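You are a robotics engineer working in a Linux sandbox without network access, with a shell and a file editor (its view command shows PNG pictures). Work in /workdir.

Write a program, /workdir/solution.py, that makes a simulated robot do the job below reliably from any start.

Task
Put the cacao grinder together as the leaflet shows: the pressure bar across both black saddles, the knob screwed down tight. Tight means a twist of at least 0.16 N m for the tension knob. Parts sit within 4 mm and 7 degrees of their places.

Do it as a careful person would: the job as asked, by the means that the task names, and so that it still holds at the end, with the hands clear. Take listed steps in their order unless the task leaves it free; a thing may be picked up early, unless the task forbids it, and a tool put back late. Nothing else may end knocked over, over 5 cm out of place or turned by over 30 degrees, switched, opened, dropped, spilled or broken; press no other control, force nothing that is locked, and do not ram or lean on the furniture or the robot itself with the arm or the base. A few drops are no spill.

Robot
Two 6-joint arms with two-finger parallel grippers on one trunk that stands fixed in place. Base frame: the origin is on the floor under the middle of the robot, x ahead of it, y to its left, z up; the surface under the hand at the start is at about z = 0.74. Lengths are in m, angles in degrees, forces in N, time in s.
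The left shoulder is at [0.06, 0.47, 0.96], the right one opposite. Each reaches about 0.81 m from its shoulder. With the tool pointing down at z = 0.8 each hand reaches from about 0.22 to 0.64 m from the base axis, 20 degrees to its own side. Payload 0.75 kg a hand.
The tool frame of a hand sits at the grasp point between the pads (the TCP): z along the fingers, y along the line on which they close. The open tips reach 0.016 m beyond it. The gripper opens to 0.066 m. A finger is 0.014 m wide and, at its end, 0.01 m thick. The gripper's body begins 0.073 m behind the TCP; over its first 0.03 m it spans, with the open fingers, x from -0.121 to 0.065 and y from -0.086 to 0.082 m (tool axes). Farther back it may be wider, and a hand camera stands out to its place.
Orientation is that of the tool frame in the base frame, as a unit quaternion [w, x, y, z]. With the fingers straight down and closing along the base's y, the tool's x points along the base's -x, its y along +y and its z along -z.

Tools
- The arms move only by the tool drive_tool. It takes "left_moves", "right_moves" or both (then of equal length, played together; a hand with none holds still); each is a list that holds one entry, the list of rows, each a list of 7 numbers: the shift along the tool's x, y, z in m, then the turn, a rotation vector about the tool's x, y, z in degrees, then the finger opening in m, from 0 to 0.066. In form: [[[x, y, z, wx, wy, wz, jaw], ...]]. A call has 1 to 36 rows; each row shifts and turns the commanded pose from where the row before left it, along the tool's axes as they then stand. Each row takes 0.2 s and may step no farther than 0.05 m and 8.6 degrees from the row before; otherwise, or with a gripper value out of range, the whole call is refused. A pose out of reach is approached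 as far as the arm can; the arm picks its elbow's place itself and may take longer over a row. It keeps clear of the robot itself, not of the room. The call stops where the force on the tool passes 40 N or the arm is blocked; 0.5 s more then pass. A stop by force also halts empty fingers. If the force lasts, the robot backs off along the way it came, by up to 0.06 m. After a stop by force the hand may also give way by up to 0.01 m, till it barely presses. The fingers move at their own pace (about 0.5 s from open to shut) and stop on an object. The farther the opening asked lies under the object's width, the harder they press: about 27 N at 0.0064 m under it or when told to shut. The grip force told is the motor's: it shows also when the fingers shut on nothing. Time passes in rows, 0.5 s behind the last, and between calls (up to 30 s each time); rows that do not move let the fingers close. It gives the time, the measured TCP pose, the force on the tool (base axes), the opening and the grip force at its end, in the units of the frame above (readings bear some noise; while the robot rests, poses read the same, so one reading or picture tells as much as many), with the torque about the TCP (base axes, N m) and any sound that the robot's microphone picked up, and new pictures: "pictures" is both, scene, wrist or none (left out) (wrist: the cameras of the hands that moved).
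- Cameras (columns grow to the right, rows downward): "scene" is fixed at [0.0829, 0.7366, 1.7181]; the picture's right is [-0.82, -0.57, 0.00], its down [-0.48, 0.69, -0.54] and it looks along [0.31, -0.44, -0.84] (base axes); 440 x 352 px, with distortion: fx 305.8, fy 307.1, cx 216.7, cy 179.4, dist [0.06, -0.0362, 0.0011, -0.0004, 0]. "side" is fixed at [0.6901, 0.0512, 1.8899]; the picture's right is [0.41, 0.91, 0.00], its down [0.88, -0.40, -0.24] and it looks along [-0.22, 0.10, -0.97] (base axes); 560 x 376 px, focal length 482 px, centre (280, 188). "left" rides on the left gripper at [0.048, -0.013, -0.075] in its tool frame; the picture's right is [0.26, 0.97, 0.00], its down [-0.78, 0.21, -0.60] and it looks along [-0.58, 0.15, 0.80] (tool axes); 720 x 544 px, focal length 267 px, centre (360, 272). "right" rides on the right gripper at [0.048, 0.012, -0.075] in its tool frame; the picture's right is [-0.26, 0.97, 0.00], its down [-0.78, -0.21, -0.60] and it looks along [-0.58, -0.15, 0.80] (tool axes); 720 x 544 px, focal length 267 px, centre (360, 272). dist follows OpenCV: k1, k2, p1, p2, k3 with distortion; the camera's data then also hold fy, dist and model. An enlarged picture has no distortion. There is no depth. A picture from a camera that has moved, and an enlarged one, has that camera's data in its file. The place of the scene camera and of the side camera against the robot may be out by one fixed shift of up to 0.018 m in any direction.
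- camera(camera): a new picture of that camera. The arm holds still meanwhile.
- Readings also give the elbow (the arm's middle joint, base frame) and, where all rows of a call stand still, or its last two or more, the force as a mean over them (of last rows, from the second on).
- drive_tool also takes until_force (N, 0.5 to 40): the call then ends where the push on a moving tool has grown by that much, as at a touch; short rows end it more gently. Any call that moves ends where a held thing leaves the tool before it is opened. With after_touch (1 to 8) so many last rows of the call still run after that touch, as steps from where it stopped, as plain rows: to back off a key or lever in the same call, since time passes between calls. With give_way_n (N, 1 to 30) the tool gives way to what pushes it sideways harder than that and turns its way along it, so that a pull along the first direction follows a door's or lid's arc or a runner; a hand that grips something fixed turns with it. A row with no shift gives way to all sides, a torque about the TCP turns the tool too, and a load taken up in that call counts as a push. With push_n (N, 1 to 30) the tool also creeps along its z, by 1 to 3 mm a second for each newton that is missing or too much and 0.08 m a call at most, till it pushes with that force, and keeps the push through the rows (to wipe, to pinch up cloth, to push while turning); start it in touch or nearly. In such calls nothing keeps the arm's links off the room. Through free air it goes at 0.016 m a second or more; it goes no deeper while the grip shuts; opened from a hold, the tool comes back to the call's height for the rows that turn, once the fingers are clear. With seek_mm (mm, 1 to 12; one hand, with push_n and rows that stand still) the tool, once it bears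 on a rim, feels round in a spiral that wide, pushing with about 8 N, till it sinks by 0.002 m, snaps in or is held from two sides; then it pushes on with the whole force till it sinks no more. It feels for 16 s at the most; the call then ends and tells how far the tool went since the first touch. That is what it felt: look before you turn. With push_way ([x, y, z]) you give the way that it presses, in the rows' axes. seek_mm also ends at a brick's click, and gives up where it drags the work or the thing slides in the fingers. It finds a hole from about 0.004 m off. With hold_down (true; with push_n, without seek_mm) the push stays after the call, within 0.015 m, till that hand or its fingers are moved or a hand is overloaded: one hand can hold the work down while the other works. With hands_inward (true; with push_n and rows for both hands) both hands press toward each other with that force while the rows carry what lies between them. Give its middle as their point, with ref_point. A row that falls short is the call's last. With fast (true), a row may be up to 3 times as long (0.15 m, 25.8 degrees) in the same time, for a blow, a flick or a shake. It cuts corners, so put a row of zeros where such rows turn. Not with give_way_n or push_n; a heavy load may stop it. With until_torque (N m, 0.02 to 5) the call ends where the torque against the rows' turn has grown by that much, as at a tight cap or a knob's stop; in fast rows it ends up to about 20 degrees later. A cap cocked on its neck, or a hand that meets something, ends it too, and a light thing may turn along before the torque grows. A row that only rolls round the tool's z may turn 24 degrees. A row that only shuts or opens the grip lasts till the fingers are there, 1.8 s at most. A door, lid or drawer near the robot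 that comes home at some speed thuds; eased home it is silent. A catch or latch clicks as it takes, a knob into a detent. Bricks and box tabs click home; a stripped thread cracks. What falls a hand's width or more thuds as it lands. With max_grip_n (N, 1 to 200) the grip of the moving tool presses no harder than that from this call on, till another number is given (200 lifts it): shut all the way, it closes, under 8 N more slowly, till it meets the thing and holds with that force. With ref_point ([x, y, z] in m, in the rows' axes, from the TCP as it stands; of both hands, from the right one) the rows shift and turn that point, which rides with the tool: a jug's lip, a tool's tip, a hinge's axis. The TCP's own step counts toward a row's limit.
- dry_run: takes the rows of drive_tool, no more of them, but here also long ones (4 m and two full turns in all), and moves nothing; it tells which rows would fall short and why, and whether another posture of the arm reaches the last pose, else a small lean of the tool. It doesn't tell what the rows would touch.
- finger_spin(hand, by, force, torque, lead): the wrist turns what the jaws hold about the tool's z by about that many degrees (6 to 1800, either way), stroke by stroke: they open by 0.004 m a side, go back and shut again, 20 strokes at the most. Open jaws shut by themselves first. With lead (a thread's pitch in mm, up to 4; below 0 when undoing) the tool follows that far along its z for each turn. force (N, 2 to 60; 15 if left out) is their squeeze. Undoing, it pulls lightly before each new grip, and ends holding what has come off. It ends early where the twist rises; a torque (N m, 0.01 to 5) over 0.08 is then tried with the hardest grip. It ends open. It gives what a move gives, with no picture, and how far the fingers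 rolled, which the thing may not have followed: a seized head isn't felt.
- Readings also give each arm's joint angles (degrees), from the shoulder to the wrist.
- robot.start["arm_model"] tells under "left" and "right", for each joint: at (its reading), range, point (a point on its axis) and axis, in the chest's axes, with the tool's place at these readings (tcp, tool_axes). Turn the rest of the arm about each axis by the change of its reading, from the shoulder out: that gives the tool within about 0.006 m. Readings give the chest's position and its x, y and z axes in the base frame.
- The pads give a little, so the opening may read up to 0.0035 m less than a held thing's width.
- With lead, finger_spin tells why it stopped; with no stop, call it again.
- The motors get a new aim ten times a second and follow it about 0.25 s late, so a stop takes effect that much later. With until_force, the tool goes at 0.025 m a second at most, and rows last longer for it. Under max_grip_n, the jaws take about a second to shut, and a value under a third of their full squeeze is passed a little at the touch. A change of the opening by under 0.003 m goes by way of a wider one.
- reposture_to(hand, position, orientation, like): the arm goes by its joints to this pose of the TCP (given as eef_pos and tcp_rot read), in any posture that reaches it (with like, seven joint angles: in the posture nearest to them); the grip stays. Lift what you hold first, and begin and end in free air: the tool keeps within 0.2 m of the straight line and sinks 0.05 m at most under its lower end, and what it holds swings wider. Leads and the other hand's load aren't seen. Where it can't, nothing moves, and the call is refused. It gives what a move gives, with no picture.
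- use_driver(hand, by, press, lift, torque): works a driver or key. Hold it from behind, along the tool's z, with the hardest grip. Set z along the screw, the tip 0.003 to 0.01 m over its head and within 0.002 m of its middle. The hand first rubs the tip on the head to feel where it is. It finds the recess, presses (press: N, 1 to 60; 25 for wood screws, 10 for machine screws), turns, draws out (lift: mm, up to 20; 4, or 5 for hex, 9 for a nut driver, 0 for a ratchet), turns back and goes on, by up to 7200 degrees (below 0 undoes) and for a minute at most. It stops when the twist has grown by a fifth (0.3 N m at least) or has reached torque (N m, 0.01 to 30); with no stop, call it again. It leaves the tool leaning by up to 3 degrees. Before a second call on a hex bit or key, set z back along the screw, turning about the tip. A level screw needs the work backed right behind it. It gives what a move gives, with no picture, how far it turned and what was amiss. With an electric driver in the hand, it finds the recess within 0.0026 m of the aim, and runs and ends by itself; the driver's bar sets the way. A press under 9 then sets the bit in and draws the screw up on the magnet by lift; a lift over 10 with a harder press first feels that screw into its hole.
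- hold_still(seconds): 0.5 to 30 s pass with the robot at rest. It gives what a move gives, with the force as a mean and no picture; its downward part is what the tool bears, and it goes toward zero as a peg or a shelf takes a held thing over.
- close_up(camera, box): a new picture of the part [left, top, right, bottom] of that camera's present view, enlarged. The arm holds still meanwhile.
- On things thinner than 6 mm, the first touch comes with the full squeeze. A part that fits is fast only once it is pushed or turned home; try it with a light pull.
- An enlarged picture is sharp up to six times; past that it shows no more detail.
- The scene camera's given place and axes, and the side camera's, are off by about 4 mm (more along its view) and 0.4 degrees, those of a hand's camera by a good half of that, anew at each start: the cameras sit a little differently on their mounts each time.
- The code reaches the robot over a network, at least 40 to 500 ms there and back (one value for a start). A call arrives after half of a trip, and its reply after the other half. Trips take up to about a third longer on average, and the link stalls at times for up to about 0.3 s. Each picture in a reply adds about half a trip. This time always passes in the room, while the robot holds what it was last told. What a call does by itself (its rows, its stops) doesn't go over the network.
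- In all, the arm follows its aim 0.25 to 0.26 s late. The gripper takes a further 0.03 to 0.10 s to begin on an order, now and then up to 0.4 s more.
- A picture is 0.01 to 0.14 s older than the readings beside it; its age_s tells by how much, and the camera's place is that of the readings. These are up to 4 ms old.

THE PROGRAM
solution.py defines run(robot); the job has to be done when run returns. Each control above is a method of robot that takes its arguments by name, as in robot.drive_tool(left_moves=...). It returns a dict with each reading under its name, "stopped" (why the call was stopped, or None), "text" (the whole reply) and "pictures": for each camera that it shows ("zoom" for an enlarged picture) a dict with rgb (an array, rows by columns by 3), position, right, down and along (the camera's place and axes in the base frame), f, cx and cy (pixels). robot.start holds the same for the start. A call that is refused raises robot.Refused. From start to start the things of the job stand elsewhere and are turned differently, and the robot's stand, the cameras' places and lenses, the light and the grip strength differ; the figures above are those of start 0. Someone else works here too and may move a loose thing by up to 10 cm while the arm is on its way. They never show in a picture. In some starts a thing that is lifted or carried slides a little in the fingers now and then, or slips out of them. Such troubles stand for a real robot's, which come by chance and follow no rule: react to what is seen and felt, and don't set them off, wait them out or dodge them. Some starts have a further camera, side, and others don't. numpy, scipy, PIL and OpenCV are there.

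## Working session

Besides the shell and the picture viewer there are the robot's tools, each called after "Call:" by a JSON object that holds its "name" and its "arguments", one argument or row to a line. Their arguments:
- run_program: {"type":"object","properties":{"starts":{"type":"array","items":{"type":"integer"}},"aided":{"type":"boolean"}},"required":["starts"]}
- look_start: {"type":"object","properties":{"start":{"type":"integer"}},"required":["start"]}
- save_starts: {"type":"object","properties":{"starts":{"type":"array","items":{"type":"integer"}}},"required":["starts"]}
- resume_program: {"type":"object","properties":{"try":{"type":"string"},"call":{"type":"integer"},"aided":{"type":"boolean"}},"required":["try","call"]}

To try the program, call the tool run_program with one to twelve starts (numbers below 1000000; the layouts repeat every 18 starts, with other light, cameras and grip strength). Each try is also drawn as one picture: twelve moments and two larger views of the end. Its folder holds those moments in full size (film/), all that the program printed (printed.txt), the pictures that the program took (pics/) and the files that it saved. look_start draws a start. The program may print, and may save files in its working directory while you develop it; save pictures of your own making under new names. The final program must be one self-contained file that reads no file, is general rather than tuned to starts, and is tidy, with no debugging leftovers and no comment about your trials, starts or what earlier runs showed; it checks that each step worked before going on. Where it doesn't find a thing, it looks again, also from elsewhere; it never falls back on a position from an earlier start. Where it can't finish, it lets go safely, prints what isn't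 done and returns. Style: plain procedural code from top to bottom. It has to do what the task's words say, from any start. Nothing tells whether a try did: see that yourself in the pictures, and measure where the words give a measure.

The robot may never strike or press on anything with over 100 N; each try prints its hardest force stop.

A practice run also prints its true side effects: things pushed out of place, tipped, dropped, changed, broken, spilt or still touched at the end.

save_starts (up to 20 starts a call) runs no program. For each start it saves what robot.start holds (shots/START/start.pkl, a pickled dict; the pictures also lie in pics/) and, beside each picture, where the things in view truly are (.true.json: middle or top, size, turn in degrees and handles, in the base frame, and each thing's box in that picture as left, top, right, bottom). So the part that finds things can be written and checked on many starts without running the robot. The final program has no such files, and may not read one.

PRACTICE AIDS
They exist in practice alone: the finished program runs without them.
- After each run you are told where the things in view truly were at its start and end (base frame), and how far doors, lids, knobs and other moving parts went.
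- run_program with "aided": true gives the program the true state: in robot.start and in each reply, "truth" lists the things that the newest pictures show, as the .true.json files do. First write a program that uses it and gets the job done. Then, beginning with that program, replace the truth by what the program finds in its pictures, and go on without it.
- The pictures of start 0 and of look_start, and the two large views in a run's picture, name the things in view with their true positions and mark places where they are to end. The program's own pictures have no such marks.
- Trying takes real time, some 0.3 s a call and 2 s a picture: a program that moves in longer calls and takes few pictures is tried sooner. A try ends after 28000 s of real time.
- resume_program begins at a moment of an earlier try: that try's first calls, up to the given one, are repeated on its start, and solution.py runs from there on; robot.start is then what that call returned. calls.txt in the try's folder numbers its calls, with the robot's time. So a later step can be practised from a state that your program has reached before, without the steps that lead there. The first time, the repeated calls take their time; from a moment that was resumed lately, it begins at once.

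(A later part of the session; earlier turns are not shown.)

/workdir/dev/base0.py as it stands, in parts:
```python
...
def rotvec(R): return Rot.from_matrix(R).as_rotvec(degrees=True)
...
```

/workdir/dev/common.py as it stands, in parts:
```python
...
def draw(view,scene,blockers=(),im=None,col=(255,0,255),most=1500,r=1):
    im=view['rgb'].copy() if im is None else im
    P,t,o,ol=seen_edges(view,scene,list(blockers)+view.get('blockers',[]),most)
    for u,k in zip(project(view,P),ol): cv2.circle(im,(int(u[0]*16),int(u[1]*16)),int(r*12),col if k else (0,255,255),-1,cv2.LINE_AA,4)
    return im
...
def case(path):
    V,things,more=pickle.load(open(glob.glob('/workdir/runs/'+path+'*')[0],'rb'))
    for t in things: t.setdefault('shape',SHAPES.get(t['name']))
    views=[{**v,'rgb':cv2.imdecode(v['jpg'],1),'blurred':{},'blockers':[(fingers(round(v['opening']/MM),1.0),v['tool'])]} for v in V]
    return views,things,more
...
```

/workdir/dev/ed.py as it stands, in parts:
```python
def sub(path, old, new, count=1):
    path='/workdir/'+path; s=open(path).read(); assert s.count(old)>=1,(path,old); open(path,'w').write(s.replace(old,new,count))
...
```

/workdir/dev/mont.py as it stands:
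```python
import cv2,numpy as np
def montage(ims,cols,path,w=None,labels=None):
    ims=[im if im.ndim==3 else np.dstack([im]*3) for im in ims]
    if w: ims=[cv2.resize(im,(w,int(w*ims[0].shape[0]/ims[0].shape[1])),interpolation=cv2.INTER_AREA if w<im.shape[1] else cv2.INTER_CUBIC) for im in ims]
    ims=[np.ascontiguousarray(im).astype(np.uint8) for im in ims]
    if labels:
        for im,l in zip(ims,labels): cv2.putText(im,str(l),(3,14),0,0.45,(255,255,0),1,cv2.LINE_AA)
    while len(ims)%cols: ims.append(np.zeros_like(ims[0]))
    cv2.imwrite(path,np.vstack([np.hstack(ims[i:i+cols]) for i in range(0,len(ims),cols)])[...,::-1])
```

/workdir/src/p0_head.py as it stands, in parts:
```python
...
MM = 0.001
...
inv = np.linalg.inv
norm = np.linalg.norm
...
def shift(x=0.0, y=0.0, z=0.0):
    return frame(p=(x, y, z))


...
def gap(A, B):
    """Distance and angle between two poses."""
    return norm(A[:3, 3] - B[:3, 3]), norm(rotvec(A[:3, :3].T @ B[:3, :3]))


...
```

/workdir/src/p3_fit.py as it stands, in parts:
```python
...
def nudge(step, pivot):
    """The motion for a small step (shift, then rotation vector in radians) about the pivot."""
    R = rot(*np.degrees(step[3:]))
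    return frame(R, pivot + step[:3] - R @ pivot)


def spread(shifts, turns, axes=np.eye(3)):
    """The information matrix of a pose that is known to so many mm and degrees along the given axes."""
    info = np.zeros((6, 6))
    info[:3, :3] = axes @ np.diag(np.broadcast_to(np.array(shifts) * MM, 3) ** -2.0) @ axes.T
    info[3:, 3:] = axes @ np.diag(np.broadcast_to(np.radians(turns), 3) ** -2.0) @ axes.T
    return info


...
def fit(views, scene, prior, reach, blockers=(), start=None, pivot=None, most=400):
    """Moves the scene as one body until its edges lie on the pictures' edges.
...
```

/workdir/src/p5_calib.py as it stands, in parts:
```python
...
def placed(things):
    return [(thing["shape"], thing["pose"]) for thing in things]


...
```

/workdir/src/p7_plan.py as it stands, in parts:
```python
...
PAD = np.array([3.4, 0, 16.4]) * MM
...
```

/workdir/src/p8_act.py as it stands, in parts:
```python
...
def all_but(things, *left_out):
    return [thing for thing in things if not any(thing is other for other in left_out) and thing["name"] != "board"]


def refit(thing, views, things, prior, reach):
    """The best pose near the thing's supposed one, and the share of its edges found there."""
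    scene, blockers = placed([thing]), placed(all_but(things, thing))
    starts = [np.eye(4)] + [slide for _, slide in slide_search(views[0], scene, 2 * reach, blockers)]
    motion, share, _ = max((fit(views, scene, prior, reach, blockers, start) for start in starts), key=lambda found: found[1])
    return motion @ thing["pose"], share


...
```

```bash
cd /workdir; cat src/p1_shape.py | sed -n 1,138p; cat dev/driver.py; cat dev/ed.py dev/pic.py
```

```text
# ---------------------------------------------------------------- shape models (lengths given in mm)
# An edge sample is a row: point, tangent, the normals of its two faces, bevel radius, smooth flag, length.

def edge_samples(a, b, n1, n2, bevel=0.0, smooth=False, spacing=1.5 * MM):
    a, b = np.asarray(a, float), np.asarray(b, float)
    length = norm(b - a)
    count = max(1, round((length - 2 * bevel) / spacing))
    along = bevel + (np.arange(count) + 0.5) / count * (length - 2 * bevel)
    rest = np.r_[unit(b - a), n1, n2, bevel, smooth, length / count]
    return np.hstack([a + np.outer(along, unit(b - a)), np.tile(rest, (count, 1))])


def hull(corners, bevel=0.0, smooth=False):
    """A convex solid through these corners; a smooth one shows only its outline."""
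    corners = np.array(corners, float) * MM
    shape = ConvexHull(corners)
    planes, edges = shape.equations, []
    for i, others in enumerate(shape.neighbors):
        for j in others:
            if j > i and planes[i, :3] @ planes[j, :3] < (0.999999 if smooth else 0.99):
                a, b = corners[np.intersect1d(shape.simplices[i], shape.simplices[j])]
                edges.append(edge_samples(a, b, planes[i, :3], planes[j, :3], bevel * MM, smooth))
    planes = planes[np.unique(planes.round(7) + 0.0, axis=0, return_index=True)[1]]
    return {"planes": planes, "radius": None, "hole": None, "edges": np.vstack(edges), "corners": corners}


def block(xs, ys, zs, bevel=0.0):
    return hull(list(itertools.product(xs, ys, zs)), bevel)


def circle_edges(radius, z, facing, outward=1, bevel=0.0):
    """The rim where a flat face that looks along facing * z meets a round wall."""
    count = int(np.clip(2 * np.pi * radius / 1.0, 36, 240))
    angle = np.arange(count) * 2 * np.pi / count
    radial = np.stack([np.cos(angle), np.sin(angle), 0 * angle], 1)
    rest = np.tile([0, 0, facing, bevel * MM, 0, 2 * np.pi * radius * MM / count], (count, 1))
    return np.hstack([(radial * radius + UP * z) * MM, np.cross(UP, radial), outward * radial, rest])


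def rod(radius, z0, z1, bevel=0.0):
    """A round solid along z."""
    radial = [np.array([np.cos(a), np.sin(a), 0]) for a in np.radians(np.arange(0, 360, 6))]
    half = rot(z=3)
    edges = [circle_edges(radius, z0, -1, bevel=bevel), circle_edges(radius, z1, 1, bevel=bevel)]
    edges += [edge_samples((r * radius + UP * (z0 + bevel)) * MM, (r * radius + UP * (z1 - bevel)) * MM,
                           half @ r, half.T @ r, smooth=True) for r in radial]
    corners = np.array([r * radius + UP * z for r in radial[::3] for z in (z0, z1)]) * MM
    return {"planes": np.array([[0, 0, -1, z0 * MM], [0, 0, 1, -z1 * MM]]), "radius": radius * MM,
            "hole": None, "edges": np.vstack(edges), "corners": corners}


def star(radius, wave, lobes, z0, z1, bevel):
    """A solid along z with a wavy outline."""
    angle = np.radians(np.arange(0, 360, 3))
    ring = (radius + wave * np.cos(lobes * angle))[:, None] * np.stack([np.cos(angle), np.sin(angle), 0 * angle], 1)
    sides = np.roll(ring, -1, 0) - ring
    outward = unit(np.cross(sides, UP))
    edges = []
    for i, point in enumerate(ring):
        edges.append(edge_samples((point + UP * (z0 + bevel)) * MM, (point + UP * (z1 - bevel)) * MM,
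                                  outward[i - 1], outward[i], smooth=True))
        for z, facing in ((z0, -UP), (z1, UP)):
            edges.append([np.r_[(point + sides[i] / 2 + UP * z) * MM, unit(sides[i]), outward[i], facing,
                                bevel * MM, 0, norm(sides[i]) * MM]])
    corners = np.vstack([ring[::4] + UP * z0, ring[::4] + UP * z1]) * MM
    return {**rod(radius - wave, z0, z1), "edges": np.vstack(edges), "corners": corners}


def pierced(solid, hole, *mouths):
    """The solid with a hole along z. The hole, and its chamfered mouth, are given as the solids that fill them."""
    rims = np.vstack([filler["edges"] for filler in (hole, *mouths)])
    rims = rims[np.abs(rims[:, 5]) < 0.5]
    rims[:, [6, 7, 9, 10]] *= -1
    walls = hole["planes"][np.abs(hole["planes"][:, 2]) < 0.5]
    return {**solid, "hole": {"planes": walls, "radius": hole["radius"]}, "edges": np.vstack([solid["edges"], rims])}


def depth_inside(solid, points):
    """How deep the points lie in the solid; negative outside."""
    depth = np.full(len(points), np.inf)
    if len(solid["planes"]):
        depth = -(points @ solid["planes"][:, :3].T + solid["planes"][:, 3]).max(1)
    if solid["radius"]:
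        depth = np.minimum(depth, solid["radius"] - np.hypot(points[:, 0], points[:, 1]))
    if solid.get("hole"):
        depth = np.minimum(depth, -depth_inside(solid["hole"], points))
    return depth


def model(*solids, creases=()):
    """Joins solids, dropping the edges that lie buried or in a seam; creases are further edges to look for."""
    edges = list(creases)
    for solid in solids:
        own = solid["edges"]
        keep = np.ones(len(own), bool)
        for other in solids:
            if other is not solid:
                for n1, n2 in ((own[:, 6:9], own[:, 9:12]), (own[:, 9:12], own[:, 6:9])):
                    keep &= depth_inside(other, own[:, :3] + 0.2 * MM * n1 - 0.1 * MM * n2) < 0
        edges.append(own[keep])
    corners = np.vstack([solid["corners"] for solid in solids])
    corners = corners[ConvexHull(corners).vertices]
    middle = (corners.min(0) + corners.max(0)) / 2
    return {"solids": solids, "edges": np.vstack(edges), "corners": corners, "middle": middle,
            "reach": norm(corners - middle, axis=1).max()}


def ray_span(solid, eye, rays):
    """Where the rays eye + t * ray enter and leave a convex solid."""
    enter, leave = np.full(len(rays), -np.inf), np.full(len(rays), np.inf)
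    if len(solid["planes"]):
        slope = solid["planes"][:, :3] @ rays.T + 1e-15
        t = -(solid["planes"][:, :3] @ eye + solid["planes"][:, 3])[:, None] / slope
        enter, leave = np.where(slope < 0, t, -np.inf).max(0), np.where(slope > 0, t, np.inf).min(0)
    if solid["radius"]:
        a, b = (rays[:, :2] ** 2).sum(1) + 1e-15, rays[:, :2] @ eye[:2]
        root = b * b - a * (eye[:2] @ eye[:2] - solid["radius"] ** 2)
        half = np.sqrt(np.maximum(root, 0))
        enter = np.maximum(enter, np.where(root > 0, (-b - half) / a, np.inf))
        leave = np.minimum(leave, (-b + half) / a)
    return enter, leave


def first_hit(shape, T, eye, rays):
    """The t at which each ray eye + t * ray first meets the placed shape; infinite if it misses."""
    eye, rays = carry(inv(T), eye), rays @ T[:3, :3]
    hit = np.full(len(rays), np.inf)
    offset = shape["middle"] - eye
    near = np.flatnonzero(offset @ offset - (unit(rays) @ offset) ** 2 < shape["reach"] ** 2)
    for solid in shape["solids"] if len(near) else ():
        enter, leave = ray_span(solid, eye, rays[near])
        if solid["hole"]:
            hole_in, hole_out = ray_span(solid["hole"], eye, rays[near])
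            enter = np.where((hole_in <= enter) & (hole_out > enter), hole_out, enter)
        hit[near] = np.minimum(hit[near], np.where((enter < leave) & (leave > 0), enter, np.inf))
    return hit
import sys; sys.path.insert(0,'/workdir/dev')
from load import load; load(globals()); exec(open('/workdir/dev/harness.py').read())
FROM=None
real_run=run
def run(robot):
    robot=Proxy(robot)
    if FROM:
        arms,things,more=restore(robot,FROM)
        if more['step']<0: make_way(arms,things)
        assemble(arms,things); park(arms,things)
    else: real_run(robot)
    import resource; log('END cpu',round(time.process_time()),'rss',resource.getrusage(0).ru_maxrss//1024)
def sub(path, old, new, count=1):
    path='/workdir/'+path; s=open(path).read(); assert s.count(old)>=1,(path,old); open(path,'w').write(s.replace(old,new,count))
def fn(path, name, new):
    """replace the top-level function"""
    import re
    path='/workdir/'+path; s=open(path).read(); i=s.index('\ndef '+name+'(')+1
    m=re.compile(r'\n\n\n(?=\S)|\n\Z').search(s,i); open(path,'w').write(s[:i]+new.strip('\n')+s[m.start():])
"""pic.py RUN call call ... : montage of the pictures taken at these calls (oNNN: overlays)"""
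import sys,cv2,glob,os,numpy as np
run=sys.argv[1]; ims=[]
zooms=sorted(glob.glob(f'/workdir/runs/{run}/pics/*_zoom.png'),key=lambda f:int(os.path.basename(f).split('_')[0]))
calls=[int(l.split()[0]) for l in open(f'/workdir/runs/{run}/calls.txt') if 'close_up' in l]
for c in sys.argv[2:]:
    fs=glob.glob(f'/workdir/runs/{run}/ov/{int(c[1:]):03d}_*') if c[0]=='o' else [zooms[calls.index(int(c))]]
    for f in sorted(fs):
        im=cv2.imread(f); im=cv2.resize(im,(480,363),interpolation=cv2.INTER_AREA); cv2.putText(im,c+' '+os.path.basename(f)[:-4],(4,16),0,.55,(0,255,255),2); ims.append(im)
n=min(len(ims),3); ims+=[ims[0]*0]*(-len(ims)%n)
cv2.imwrite('/tmp/a.png',np.vstack([np.hstack(ims[i:i+n]) for i in range(0,len(ims),n)]))
```

```bash
cd /workdir; for r in $(ls -d runs/03[5-8]_*); do if grep -q "PLAN knob" $r/log.txt; then echo == $r; awk '/PLAN knob.*final/{f=1} f' $r/log.txt | grep -E "PLAN knob|hold change|lower|stroke 0|SCREW|knob truly|refit knob" | head -12 | grep -v "refit" | head -7| cut -c1-170; fi; done; python dev/pic.py 038_start19 o821 o810
```

```text
== runs/035_start0
[503 1074] PLAN knob left 0.1 final tilt 0 0 w 37 from [302. 346. 766.] to [530. 317. 976.] cpu 262
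[515 1101]   hold change (tool axes) [ 0.1 -0.1  2.7] [ 0.4  1.6 -0.2] True
[521 1110]   lower [ 1.1  0.2  0.3  0.1 -0.4  0. ] F [6.9, -1.3, 5.8]
[524 1122]   stroke 0 -300 True T [-0.14, -0.23, 0.09] F [-10.5, 4.3, 3.4] q6 -129 at [ -0.9   1.2 226.6] tilt -1
[534 1145]  knob truly [525, 322, 973, 0, 65.0]
[537 1160]   stroke 0 -330 True T [-0.07, 0.26, 0.07] F [6.6, -1.2, 2.2] q6 -163 at [  0.3  -0.  225.4] tilt 0
[547 1183]  knob truly [525, 322, 972, 0, 97.0]
== runs/035_start4
[516 1111] PLAN knob left 0.1 final tilt 0 0 w 37 from [299. 185. 766.] to [513. 230. 975.] cpu 349
[530 1147]   hold change (tool axes) [ 0.5 -0.1  0.1] [ 0.   1.5 -0.1] True
[536 1155]   lower [ 0.7  0.5  0.1 -0.  -0.1  0. ] F [12.9, -7.8, 7.8]
[539 1167]   stroke 0 -300 True T [-0.32, -0.24, 0.01] F [-14.5, 8.8, -3.5] q6 -135 at [  0.4  -2.8 224.7] tilt -1
[549 1188]  knob truly [511, 233, 973, 0, -53.0]
[552 1203]   stroke 0 -330 True T [0.21, 0.49, 0.13] F [16.3, -11.4, 7.1] q6 -164 at [ -0.5  -0.3 224.9] tilt 0
[561 1224]  knob truly [511, 233, 972, 0, -21.0]
== runs/035_start6
[550 1308] PLAN knob left 0.1 final tilt 0 0 w 37 from [350. 141. 766.] to [517. 296. 976.] cpu 319
[564 1343]   hold change (tool axes) [ 0.1 -0.1 -0.4] [ 0.8  1.7 -0.2] True
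[570 1354]   lower [-0.6 -2.3  4.2 -0.9 -0.2 -0. ] F [-8.3, 2.9, -2.0]
[572 1356]   hold change (tool axes) [ 0.  -0.  -0.1] [ 0.   0.2 -0. ] True
[578 1367]   lower [-0.9 -2.7  1.  -0.5 -0.1 -0. ] F [8.9, -3.0, 4.8]
[581 1379]   stroke 0 -300 True T [-0.37, -0.17, 0.09] F [-13.0, 6.9, 1.9] q6 -129 at [  1.   -2.1 225.7] tilt -1
[589 1401]  knob truly [512, 293, 973, 0, 33.0]
== runs/036_start17
[555 1149] PLAN knob left 0.1 final tilt 8 7 w 37 from [333. -25. 766.] to [516. 161. 975.] cpu 351
[566 1184]   hold change (tool axes) [ 0.7 -0.3 -0.9] [-0.1  2.4  0.2] True
[573 1194]   lower [ 1.3  0.4  5.3 -0.3 -0.5  0. ] F [3.0, -1.3, -1.5]
[575 1197]   hold change (tool axes) [ 0.  -0.1 -0. ] [0.3 0.1 0.1] True
[581 1205]   lower [ 0.7  0.   1.5 -0.1 -0.   0. ] F [17.1, -12.1, 4.5]
[583 1210]   stroke 0 -78 True T [-0.48, -0.01, 0.05] F [-18.9, 11.8, -1.1] q6 91 at [ -3.7   2.7 224.8] tilt 5
[592 1223]  knob truly [512, 160, 974, 0, -53.0]
== runs/036_start5
[559 1254] PLAN knob left 0.1 final tilt 7 7 w 37 from [401.  60. 766.] to [442. 223. 976.] cpu 358
[574 1288]   hold change (tool axes) [ 2.2 -0.4 -2.7] [-0.4  2.  -0. ] True
[580 1297]   lower [ 0.   0.4  0.5  0.1 -0.1 -0. ] F [2.3, -1.8, 3.4]
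[583 1309]   stroke 0 -300 True T [0.05, 0.27, 0.08] F [8.9, -7.9, 5.2] q6 -127 at [  0.5  -4.5 221.5] tilt 5
[593 1334]  knob truly [429, 221, 973, 0, -130.0]
[596 1340]   stroke 0 -330 False T [-0.33, -0.66, -0.03] F [-7.2, 3.2, -2.4] q6 106 at [  0.   -0.5 224.2] tilt 0
[633 1390]  knob truly [429, 221, 973, 0, 108.0]
== runs/036_start9
[526 1036] PLAN knob left 0.2 final tilt 15 15 w 37 from [428. -11. 766.] to [517. 178. 975.] cpu 298
[539 1065]   hold change (tool axes) [ 1.  -0.2 -0.7] [-0.6  3.9  0.3] True
[545 1073]   lower [ 0.5 -0.1  0.4 -0.2  0.1  0. ] F [9.1, -5.4, 6.4]
[547 1078]   stroke 0 -78 True T [-0.24, -0.4, 0.09] F [-16.5, 8.9, -0.2] q6 89 at [ -2.8   1.6 224.4] tilt 11
[555 1089]  knob truly [519, 179, 974, 0, 96.0]
[557 1103]   stroke 0 -234 True T [0.23, 0.47, 0.07] F [10.4, -7.5, 10.0] q6 -117 at [ -0.1  -0.1 228.8] tilt 0
[566 1120]  knob truly [519, 179, 973, 0, -138.0]
== runs/037_start2
[505 985] PLAN knob left 0.1 final tilt 0 0 w 37 from [402.  32. 766.] to [521. 214. 975.] cpu 243
[519 1015]   hold change (tool axes) [ 0.2 -0.4 -0.2] [-0.1  1.8 -0. ] True
[527 1026]   lower [ 0.7  0.1  1.3 -0.  -0.2  0. ] F [6.8, -3.8, 4.2]
[530 1039]   stroke 0 -300 True T [-0.02, 0.07, 0.1] F [-3.0, 1.2, 2.7] q6 -135 at [  0.6  -2.  225.2] tilt -1
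[540 1059]  knob truly [516, 215, 973, 0, -127.0]
[543 1074]   stroke 0 -330 True T [-0.13, 0.24, 0.09] F [-5.5, 2.1, -2.6] q6 -165 at [  0.2   0.4 229.8] tilt 0
[553 1094]  knob truly [516, 215, 972, 0, -96.0]
== runs/037_start3
[642 1274] PLAN knob left 0.1 final tilt -7 -7 w 37 from [363. -36. 766.] to [442. 143. 975.] cpu 336
[651 1298]   hold change (tool axes) [-0.2 -0.5 -1.1] [0.5 0.2 0.4] True
[657 1306]   lower [ 0.5  0.7  1.7 -0.1 -0.1  0. ] F [7.9, -5.8, 5.4]
[659 1316]   stroke 0 -252 True T [-0.4, -0.21, 0.11] F [-13.2, 10.0, 1.0] q6 -134 at [  0.5  -3.3 224.9] tilt -8
[668 1335]  knob truly [435, 151, 973, 0, -26.0]
[671 1349]   stroke 0 -330 True T [0.15, 0.43, 0.1] F [3.9, -5.3, 5.4] q6 -162 at [ -0.1   0.2 225.4] tilt 0
[681 1370]  knob truly [435, 151, 972, 0, 6.0]
== runs/037_start7
[822 2140] PLAN knob left 0.1 final tilt 7 7 w 37 from [367. -35. 766.] to [575. 270. 976.] cpu 397
[835 2172]   hold change (tool axes) [ 1.  -0.4 -0.6] [-0.5  3.2 -0.1] True
[842 2186]   lower [ 0.2  0.5 -0.  -0.1 -0.   0. ] F [10.3, -2.8, 4.1]
[844 2191]   stroke 0 -84 True T [0.06, 0.14, 0.1] F [-18.1, 6.0, -3.0] q6 82 at [  2.    2.8 224.9] tilt 5
[853 2207]  knob truly [576, 267, 974, 0, 98.0]
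[855 2221]   stroke 0 -234 True T [0.01, 0.55, 0.07] F [12.9, -5.0, 9.0] q6 -114 at [ -0.3  -0.3 225.3] tilt 0
[863 2240]  knob truly [576, 267, 973, 0, -135.0]
== runs/038_start19
[805 1424] PLAN knob left 1.0 final tilt 15 15 w 37 from [320. 224. 766.] to [446. 158. 976.] cpu 384
[821 1463]   hold change (tool axes) [0.1 0.5 2. ] [ 0.4 -4.3  0.8] True
[825 1470]   lower [ 0.5 -0.2  0.5 -0.   0.  -0. ] F [-1.4, 0.3, 1.5]
[827 1475]   stroke 0 -102 True T [-0.19, -0.13, 0.04] F [-18.1, 12.2, -4.7] q6 62 at [ -0.    3.2 227.2] tilt 19
[834 1485] SCREW not there [  0.    0.  207.5] [  -0.     0.  -156.2]
== runs/038_start26
[686 1512] PLAN knob left 0.1 final tilt 0 0 w 37 from [332. 203. 766.] to [519. 323. 974.] cpu 278
[700 1543]   hold change (tool axes) [ 1.1 -0.7 -1.8] [ 0.2  1.6 -0.1] True
[704 1552]   lower [ 0.5 -0.9  0.9 -0.  -0.2  0. ] F [7.9, -3.4, 4.1]
[707 1564]   stroke 0 -300 True T [0.05, -0.17, 0.01] F [-3.0, 1.0, 2.4] q6 -132 at [  4.4  -3.9 224.8] tilt -1
[716 1587]  knob truly [516, 321, 966, 1, 98.0]
[719 1601]   stroke 0 -330 True T [0.1, 0.26, 0.03] F [5.5, -2.4, 1.9] q6 -162 at [ -0.9  -0.2 219.5] tilt 0
[729 1626]  knob truly [516, 321, 966, 0, 128.0]
== runs/038_start28
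[686 1370] PLAN knob right 6.5 final tilt -52 -52 w 37 from [ 491. -234.  766.] to [459. 139. 975.] cpu 407
[700 1402]   hold change (tool axes) [-1.3 -0.   2.6] [-0.3  1.2  0.5] True
[707 1413]   lower [ 0.5  0.2  2.8  0.2 -0.2  0. ] F [4.1, 4.7, 0.3]
[709 1417]   stroke 0 -18 True T [0.14, 0.16, 0.13] F [-11.0, -20.0, 0.6] q6 19 at [  3.   -1.7 233.2] tilt -53
== runs/038_start29
[642 1230] PLAN knob left 0.4 final tilt -22 -22 w 37 from [291. -12. 766.] to [476.  89. 975.] cpu 301
[656 1260]   hold change (tool axes) [-2.7  0.9 -0.6] [-0.3 -2.  -0.5] True
[661 1272]   lower [ 0.3  0.7  0.5 -0.  -0.   0. ] F [16.0, -17.9, 3.5]
[663 1279]   stroke 0 -138 True T [-0.09, 0.09, 0.17] F [-13.7, 7.7, -0.9] q6 -71 at [  4.1  -2.  224.1] tilt -20
```

View /tmp/a.png

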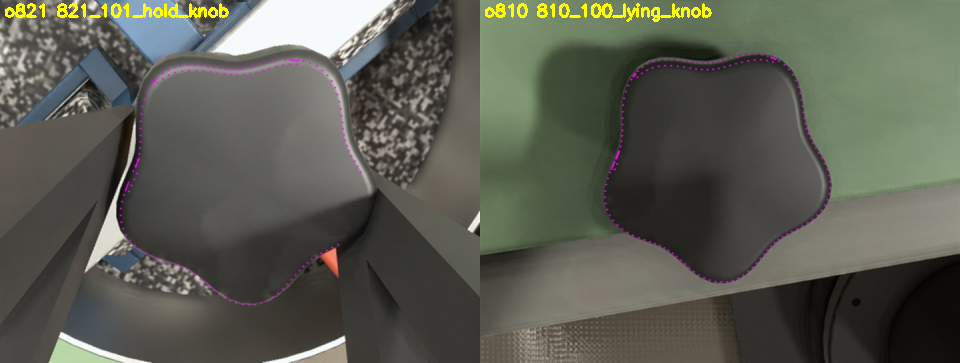

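```bash
cd /workdir; cat > dev/k1.py <<'E'
from common import *
fs=sorted(glob.glob('/workdir/runs/03[5-8]*/cases/*hold_knob.pkl'))
ims=[]
for f in fs:
    views,things,more=case(f[len('/workdir/runs/'):-4]); th=things[more['index']]; tool=views[0]['tool']; h=more['hold']
    R=[]
    for sw,dz,dy in itertools.product((-3,0,3),(-1.5,0,1.5),(-1,1)):
        th['pose']=tool@shift(0,dy*MM,dz*MM)@nudge(np.radians([0,0,0,0,sw,0]),PAD)@h
        sc=placed([th]); m,share,_=fit(views,sc,spread((2,1,2),(1.5,5,3),tool[:3,:3]),1.0*MM,placed(all_but(things,th)))
        R.append((share,inv(tool)@m@th['pose']))
    R.sort(key=lambda r:-r[0]); out=[]
    for s,H in R:
        if all(gap(H,H2)[0]>0.6*MM or gap(H,H2)[1]>1.5 for _,H2 in out): out.append((s,H))
    lobe=np.sign(h[1,0])
    print(f.split('/')[3],f.split('/')[-1][:3],'lobe',lobe,'axis0',((h@[0,0,0,1])[:3]*1000).round(1),' | '.join(f"{s:.2f} {((H[:3,3]-h[:3,3])*1000).round(1)} {rotvec(H@inv(h)).round(0)}" for s,H in out[:2]))
    ims.append(cv2.resize(draw(views[0],[(th['shape'],tool@out[0][1])]),(400,302),interpolation=cv2.INTER_AREA))
ims+=[ims[0]*0]*(-len(ims)%4)
cv2.imwrite('/tmp/a.png',np.vstack([np.hstack(ims[i:i+4]) for i in range(0,len(ims),4)])[...,::-1])
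E
cd dev; python k1.py
```

```text
035_start0 515 lobe -1.0 axis0 [ 2.7  0.  25.4] 0.75 [-1.8  0.4  3.5] [-1. -5. -0.] | 0.71 [0.4 0.  2.7] [-0.  2. -0.]
035_start4 530 lobe 1.0 axis0 [ 3.3  0.  25.8] 0.59 [-1.2  0.1  0.9] [-1. -4. -1.] | 0.59 [ 0.6 -0.5  0.1] [2. 1. 1.]
035_start6 564 lobe 1.0 axis0 [ 3.8 -0.  27.6] 0.68 [ 0.4 -0.4 -0.5] [2. 2. 0.] | 0.58 [-1.8 -0.   0.1] [-0. -5.  1.]
035_start6 572 lobe 1.0 axis0 [ 4.2 -0.2 27.2] 0.66 [ 0.1 -0.2 -0.2] [1. 0. 0.] | 0.62 [-1.9  0.   0.6] [-0. -6. -0.]
036_start17 548 lobe 1.0 axis0 [ 4.2  0.  27.8] 0.84 [-1.3 -0.4  0.3] [ 2. -4. -0.] | 0.75 [ 0.6  0.  -0.4] [0. 1. 0.]
036_start17 566 lobe 1.0 axis0 [ 1.5 -0.  26.3] 0.76 [-1.  -0.5 -0.5] [ 0. -4.  0.] | 0.68 [ 1.1 -0.1 -0.7] [-1.  3. -0.]
036_start17 575 lobe 1.0 axis0 [ 2.6 -0.2 25.5] 0.68 [-1.9 -0.   0.2] [-0. -6.  0.] | 0.66 [ 0.1 -0.4 -0.2] [ 2. -0.  1.]
036_start5 574 lobe 1.0 axis0 [ 0.2 -0.  26.8] 0.55 [ 0.5 -0.6 -1.3] [-0. -1.  0.] | 0.55 [ 1.1 -0.9 -1. ] [0. 1. 1.]
036_start9 539 lobe 1.0 axis0 [-1.3  0.  25.2] 0.80 [-0.6 -0.7 -0.5] [ 0. -3.  0.] | 0.61 [ 1.  -0.2  0.1] [-1.  4. -2.]
037_start2 519 lobe 1.0 axis0 [ 2.4  0.  26.4] 0.71 [ 0.5 -0.4 -0.1] [-0.  2. -0.] | 0.66 [ 0.9 -0.5 -0.6] [-1.  2. -0.]
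037_start3 651 lobe -1.0 axis0 [ 6.1  0.  26.7] 0.72 [-0.2 -0.6 -1.2] [1. 0. 0.] | 0.64 [ 0.7 -0.4 -1.8] [-0.  2. -0.]
037_start7 835 lobe 1.0 axis0 [ 0.3  0.  26.3] 0.75 [-0.6 -0.5 -0.5] [-1. -4.  0.] | 0.68 [ 1.5 -0.7 -0.5] [0. 3. 0.]
038_start19 821 lobe 1.0 axis0 [-1.7 -0.  29.4] 0.64 [-0.9  0.6  1.7] [-1. -4.  1.] | 0.50 [0.1 0.2 1.6] [ 1. -1.  0.]
038_start26 700 lobe 1.0 axis0 [ 3.8 -0.  25.9] 0.73 [ 1.4 -0.7 -1.8] [ 0.  2. -0.] | 0.64 [-0.3 -0.6 -1.3] [-0. -4. -1.]
038_start28 700 lobe -1.0 axis0 [18.3  0.  22.6] 0.62 [-1.2  0.9  2.4] [1. 1. 1.] | 0.60 [-0.5  0.9  1.2] [-1.  1. -0.]
038_start29 656 lobe -1.0 axis0 [10.2 -0.  24.1] 0.26 [-1.   0.9 -2.3] [ 0. -5.  2.] | 0.22 [-0.5  1.1 -2.2] [0. 1. 1.]
```

View /tmp/a.png

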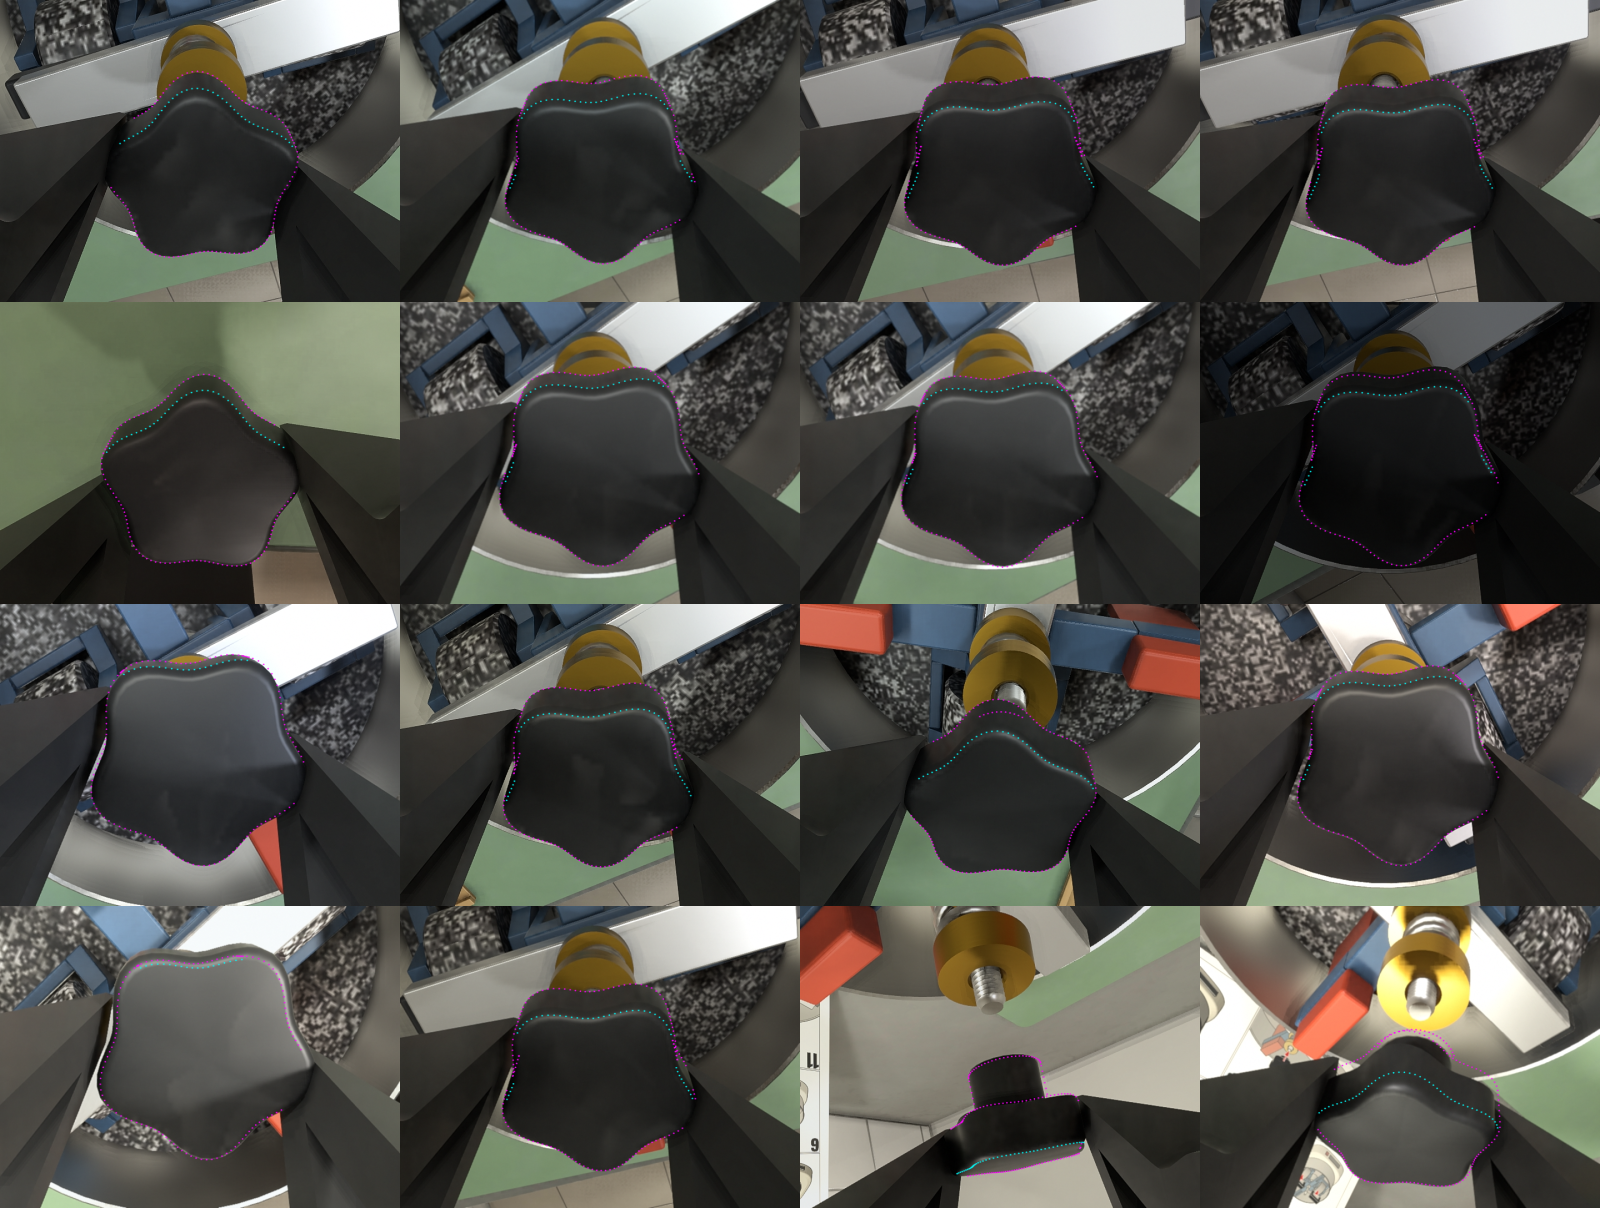

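```bash
cd /workdir; cp -r src bak/src_ctx10; python - <<'E'
import sys; sys.path.insert(0,'dev')
from ed import *
sub('src/p1_shape.py',"bevel * MM, 0, norm(sides[i]) * MM]])","bevel * MM, 1, norm(sides[i]) * MM]])")
sub('src/p1_shape.py','"""A solid along z with a wavy outline."""','"""A well rounded solid along z with a wavy outline."""')
E
cd dev; python k1.py
```

```text
035_start0 515 lobe -1.0 axis0 [ 2.7  0.  25.4] 0.88 [-0.3  0.2  3. ] [-0. -0. -0.] | 0.47 [-0.7 -0.3  2.4] [ 0. -2.  0.]
035_start4 530 lobe 1.0 axis0 [ 3.3  0.  25.8] 0.77 [ 0.2 -0.   0.4] [-0.  0. -0.] | 0.62 [-1.1 -0.   1.4] [-1. -3. -0.]
035_start6 564 lobe 1.0 axis0 [ 3.8 -0.  27.6] 0.79 [-0.  -0.1 -0.2] [ 1.  1. -0.] | 0.65 [-0.4 -0.3 -0.1] [ 1. -1.  1.]
035_start6 572 lobe 1.0 axis0 [ 4.2 -0.2 27.2] 0.77 [-0.5  0.1  0.2] [-0. -1. -0.] | 0.57 [-0.8 -0.2  1. ] [-1. -1.  0.]
036_start17 548 lobe 1.0 axis0 [ 4.2  0.  27.8] 0.94 [ 0.1 -0.  -0.3] [ 0. -0. -0.] | 0.88 [-1.  -0.3  0.3] [ 1. -3. -0.]
036_start17 566 lobe 1.0 axis0 [ 1.5 -0.  26.3] 0.82 [ 0.2 -0.3 -0.6] [ 0. -0.  0.] | 0.69 [ 0.5 -0.1 -0.5] [-1.  1. -0.]
036_start17 575 lobe 1.0 axis0 [ 2.6 -0.2 25.5] 0.73 [-0.7 -0.   0.2] [-0. -2. -0.] | 0.72 [-0.5 -0.3 -0.1] [ 1. -2.  1.]
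036_start5 574 lobe 1.0 axis0 [ 0.2 -0.  26.8] 0.57 [ 0.6 -0.3 -1.4] [-1. -0. -0.] | 0.57 [ 0.3 -1.1 -0.8] [ 0. -2.  2.]
036_start9 539 lobe 1.0 axis0 [-1.3  0.  25.2] 0.86 [ 0.2 -0.5 -0.3] [ 0. -0.  0.] | 0.66 [ 1.3 -0.1  0.2] [-1.  5. -2.]
037_start2 519 lobe 1.0 axis0 [ 2.4  0.  26.4] 0.84 [ 0.  -0.4  0.1] [-0.  0.  0.] | 0.69 [ 0.7 -0.8 -0.5] [ 1.  2. -0.]
037_start3 651 lobe -1.0 axis0 [ 6.1  0.  26.7] 0.82 [-0.2 -0.4 -1.2] [0. 0. 0.] | 0.47 [ 1.5 -0.8 -1.4] [0. 5. 1.]
037_start7 835 lobe 1.0 axis0 [ 0.3  0.  26.3] 0.80 [ 0.1 -0.2 -0.5] [-1. -2. -0.] | 0.77 [-0.6 -0.4 -0.3] [-1. -4. -0.]
038_start19 821 lobe 1.0 axis0 [-1.7 -0.  29.4] 0.66 [-1.3  0.5  1.6] [-0. -6.  1.] | 0.60 [0.  0.2 1.6] [ 1. -1.  0.]
038_start26 700 lobe 1.0 axis0 [ 3.8 -0.  25.9] 0.82 [ 1.1 -0.6 -1.7] [-0.  1. -0.] | 0.56 [-0.2 -0.9 -0.6] [ 0. -2.  0.]
038_start28 700 lobe -1.0 axis0 [18.3  0.  22.6] 0.68 [ 0.3  0.3 -0.7] [1. 3. 1.] | 0.68 [-0.1  1.6 -0.1] [-0.  3.  1.]
038_start29 656 lobe -1.0 axis0 [10.2 -0.  24.1] 0.38 [-1.1  0.9 -2.3] [-1. -5.  1.] | 0.25 [-1.2 -0.8 -1.4] [ 1. -4. -3.]
```

```bash
cd /workdir; cat > dev/k2.py <<'E'
from common import *
ims=[]
for f in ('038_start19/cases/821_hold','038_start29/cases/656_hold'):
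    views,things,more=case(f); th=things[more['index']]; tool=views[0]['tool']; h=more['hold']
    th['pose']=tool@h; ims.append(draw(views[0],placed([th])))
    T,s=refit(th,views,things,spread((2,0.6,2),(1.5,1.5,1.5),tool[:3,:3]),2.5*MM); H=inv(tool)@T
    print(s,((H[:3,3]-h[:3,3])*1000).round(1),rotvec(H@inv(h)).round(1)); ims.append(draw(views[0],[(th['shape'],T)]))
cv2.imwrite('/tmp/a.png',np.vstack([np.hstack(ims[i:i+2]) for i in range(0,len(ims),2)])[...,::-1])
E
cd dev; python k2.py; awk '/PLAN knob/{f=1} f' ../runs/038_start29/log.txt | head -24 | cut -c1-150
```

```text
0.6345969028732129 [2.  0.6 0.6] [-0.3  0.7 -0.1]
0.7502787108167001 [-2.8  0.9 -0.4] [-0.5 -1.2 -0. ]
[642 1230] PLAN knob left 0.4 final tilt -22 -22 w 37 from [291. -12. 766.] to [476.  89. 975.] cpu 301
[644 1238]   travel left True [1.6 0.3 0.4] [ 0.1 -0.2  0.1] q [ 56.  39.  76.  27.  62. -85.]
[646 1238]   crept [ 0.6  2.4 -0.1]
[646 1238]   lying knob [-0.9 -0.7  0. ] [ 0. -0.  0.] vs flat [-0.6 -1.   0. ] [-0. -0.  0.] 0.69
[647 1241]    vert z 796.7 [1.8 0.5 0.9] F [2.9, -2.4, 3.8] w 46.0 lag [ 0.1 -0.2 -0.   0.4 -0.1 -0. ]
[648 1242]   settle [1.8 0.5 0.9] -> [ 0.6  0.4 -1.7] [-0.2 -0.  -0. ] 1
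[649 1243]    vert z 782.2 [ 2.1 -1.5  2.1] F [2.8, -1.5, 3.8] w 46.0 lag [ 0.1 -0.2 -0.1  0.4 -0.2 -0.2]
[650 1244]   settle [ 2.1 -1.5  3.6] -> [ 0.4 -0.2 -0.5] [0.1 0.3 0.2] 1
[652 1248]   jaw 0  [(35.7, 8.4), (34.9, 31.2)]
[653 1250]    vert z 841.1 [ 1.2 -0.7  0.2] F [0.2, 0.4, -6.7] w 34.9 lag [ 0.1 -2.7 -0.8 -0.   0.4 -0. ]
[653 1250]  pick None
[655 1260]   travel left True [ 0.  -0.3  0.8] [-0.1 -0.1 -0.4] q [ 49.  43.  37. -20.  97.  78.]
[656 1260]   crept [ 0.6 -0.2 -0.4]
[656 1260]   refit knob [1.5 1.8 1.4] [ 1.1 -1.7  0.5] 0.6
[656 1260]   refit knob [0.9 1.  2.3] [-0.8  1.1  0.8] 0.55
[656 1260]   refit knob [0.8 0.8 1.5] [ 5.5 -9.3  0. ] 0.55
[656 1260]   refit knob [0.5 0.4 2.2] [ 4.4 -7.3  0.7] 0.29
[656 1260]   refit knob [1.3 0.6 4.1] [ 0.7 -1.5  0.1] 0.25
[656 1260]   refit knob [1.1 0.7 2.9] [-1.3  2.4  0.5] 0.29
[656 1260]   refit knob [1.1 0.5 0.4] [ 2.  -3.2 -0. ] 0.14
[656 1260]   refit knob [3.4 2.1 2.9] [-5.4  8.4  0.5] 0.27
[656 1260]   hold change (tool axes) [-2.7  0.9 -0.6] [-0.3 -2.  -0.5] True
[657 1260]   carrier base [-0.  -0.1 -0.2] [-0.   0.2 -0. ] True
[657 1260]  over None
```

View /tmp/a.png

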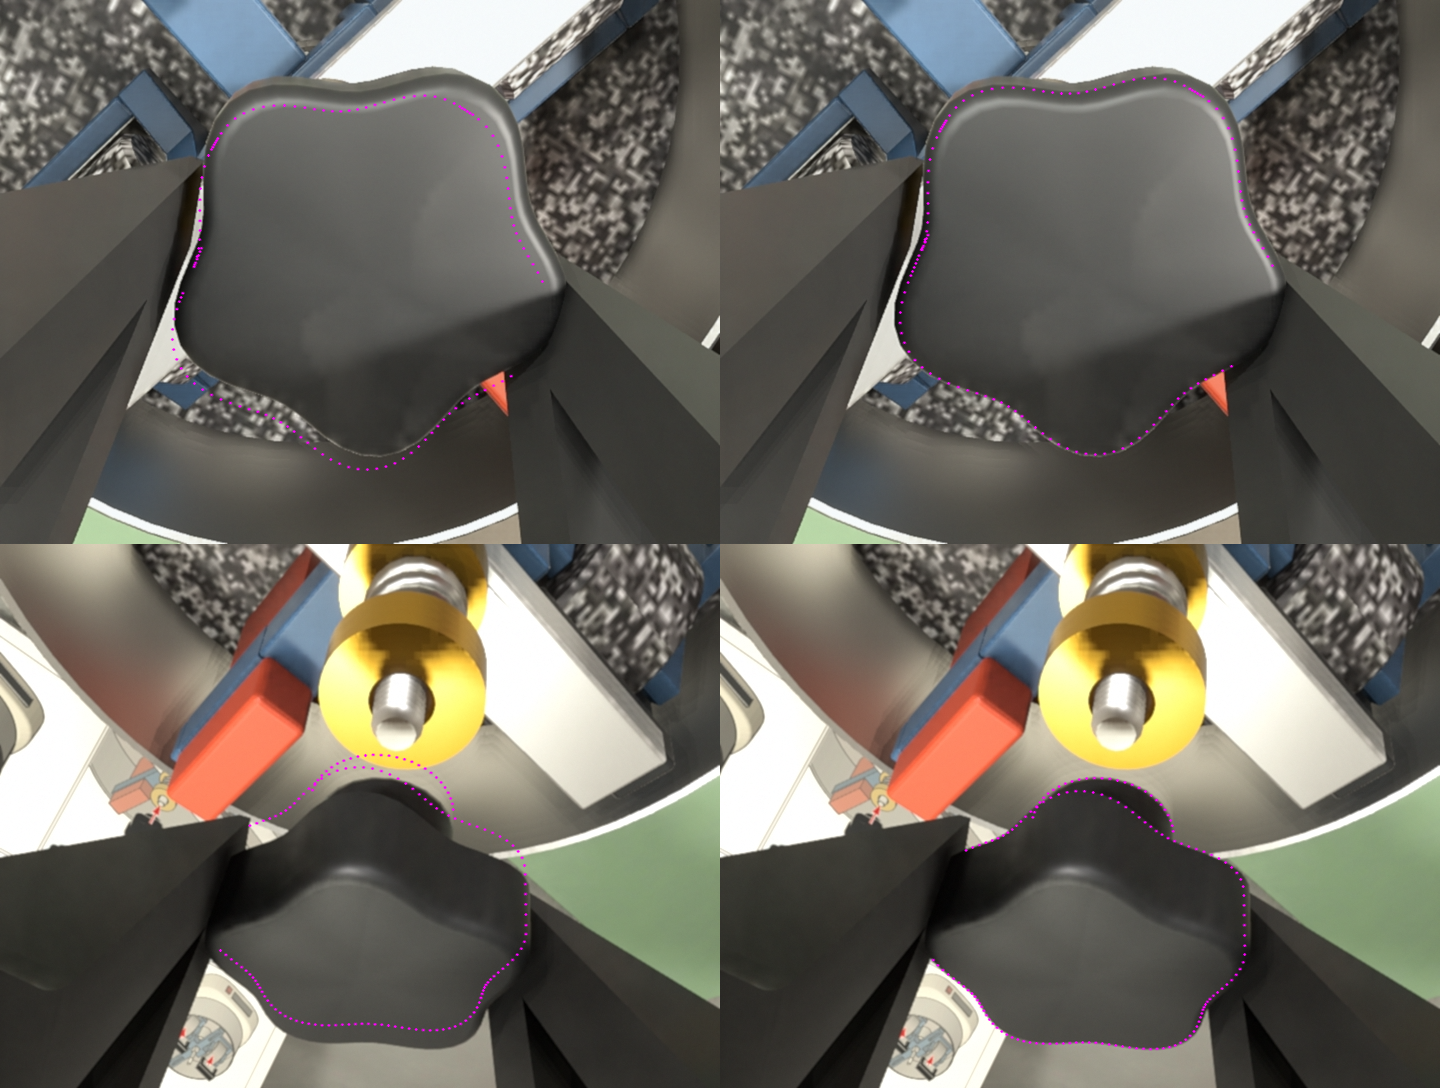

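```bash
cd /workdir; awk '/PLAN knob/{f=1} f' runs/038_start26/log.txt | grep -E "lower|vert z 9[89]|stroke|truly|refit|SCREW|tight|SOUND|STOP" | head -32 | cut -c1-170; ls runs/038_start26; tail -5 runs/038_start26/printed.txt
```

```text
[700 1543]   refit knob [1.2 0.  1.8] [-0.7 -1.5  0.1] 0.73
[702 1548]    vert z 996.5 [-0.4  0.3  4. ] F [5.0, -1.2, 5.5] w 34.9 lag [ 0.  -0.8  0.3  0.1 -0.5 -0. ]
[703 1550]    vert z 991.5 [-0.4 -0.6 -0.9] F [2.8, -0.4, 5.2] w 34.9 lag [-0.  -0.3  0.1 -0.  -0.3 -0.1]
[704 1552]    vert z 986.5 [ 0.5 -0.9  0.9] F [7.9, -3.4, 4.1] w 34.9 lag [-0.1 -1.3  0.3  0.  -0.3 -0. ]
[704 1552]   lower [ 0.5 -0.9  0.9 -0.  -0.2  0. ] F [7.9, -3.4, 4.1]
[707 1564]   stroke 0 -300 True T [0.05, -0.17, 0.01] F [-3.0, 1.0, 2.4] q6 -132 at [  4.4  -3.9 224.8] tilt -1
[715 1582]   refit knob [ 1.4 -0.1 -7.7] [-0.5 -2.2 -2.1] 0.75
[716 1587]    vert z 981.1 [0.3 0.5 0.3] F [2.3, -1.3, 4.6] w 66.0 lag [ 0.1 -0.2 -0.   0.1 -0.1  0.2]
[716 1587]  knob truly [516, 321, 966, 1, 98.0]
[719 1601]   stroke 0 -330 True T [0.1, 0.26, 0.03] F [5.5, -2.4, 1.9] q6 -162 at [ -0.9  -0.2 219.5] tilt 0
[719 1601]  tight False [0.01, 0.03]
[727 1620]   refit knob [ 1.1 -0.9 -1.1] [-1.5 -2.  -0. ] 0.77
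[728 1624]    vert z 981.2 [ 1.5  0.1 -0.2] F [2.8, -1.0, 4.9] w 65.8 lag [ 0.1 -0.4  0.2  0.1 -0.1 -0.2]
[729 1626]  knob truly [516, 321, 966, 0, 128.0]
[732 1644]   stroke 0 -330 True T [0.07, 0.31, 0.03] F [9.6, -3.2, 3.2] q6 -164 at [ -0.7   0.3 218.9] tilt 0
[732 1644]  tight False [0.01, 0.03, 0.03]
[740 1662]   refit knob [ 1.5 -1.  -1.1] [-3.3  0.1  0. ] 0.73
[741 1667]    vert z 981.3 [ 1.2 -0.   1.6] F [1.9, -1.7, 4.5] w 65.6 lag [ 0.  -0.2 -0.   0.1 -0.1 -0. ]
[742 1668]  knob truly [516, 321, 966, 0, 158.0]
[745 1684]   stroke 0 -330 True T [0.07, 0.37, 0.06] F [5.3, -1.3, 2.3] q6 -163 at [ -0.5   0.3 221.6] tilt 0
[745 1684]  tight False [0.01, 0.03, 0.03, 0.06]
[753 1702]   refit knob [ 1.7 -0.4 -1.3] [-1.5 -1.4 -1.5] 0.76
[754 1706]    vert z 981.0 [ 0.4  0.  -0.7] F [2.7, -0.9, 4.9] w 65.9 lag [ 0.  -0.1 -0.4  0.1  0.2 -0.1]
[754 1706]  knob truly [517, 321, 966, 0, -173.0]
[757 1720]   stroke 0 -330 True T [0.06, 0.31, 0.04] F [5.1, -0.9, 2.6] q6 -163 at [ -0.4  -0.2 219. ] tilt 0
[757 1720]  tight False [0.01, 0.03, 0.03, 0.06, 0.04]
[765 1738]   refit knob [ 0.8 -0.8 -1.1] [-0.2 -2.9 -2.1] 0.73
[766 1743]    vert z 981.2 [ 1.  -0.4  0.7] F [2.5, -0.6, 5.1] w 65.9 lag [ 0.  -0.2  0.   0.  -0.3 -0.1]
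[766 1743]  knob truly [516, 321, 966, 1, -144.0]
[769 1756]   stroke 0 -330 True T [0.21, 0.18, 0.04] F [0.9, 1.3, -0.5] q6 -165 at [ -1.3   0.9 220. ] tilt 0
[769 1756]  tight False [0.01, 0.03, 0.03, 0.06, 0.04, 0.04]
[777 1774]   refit knob [ 0.7 -0.3 -1.1] [-0.3 -2.3 -1.1] 0.75
calls.txt
cases
cp
film
film.png
log.txt
moves.pkl
ov
pics
printed.txt
solution.py
The grinder is put together and its knob is tight.
```

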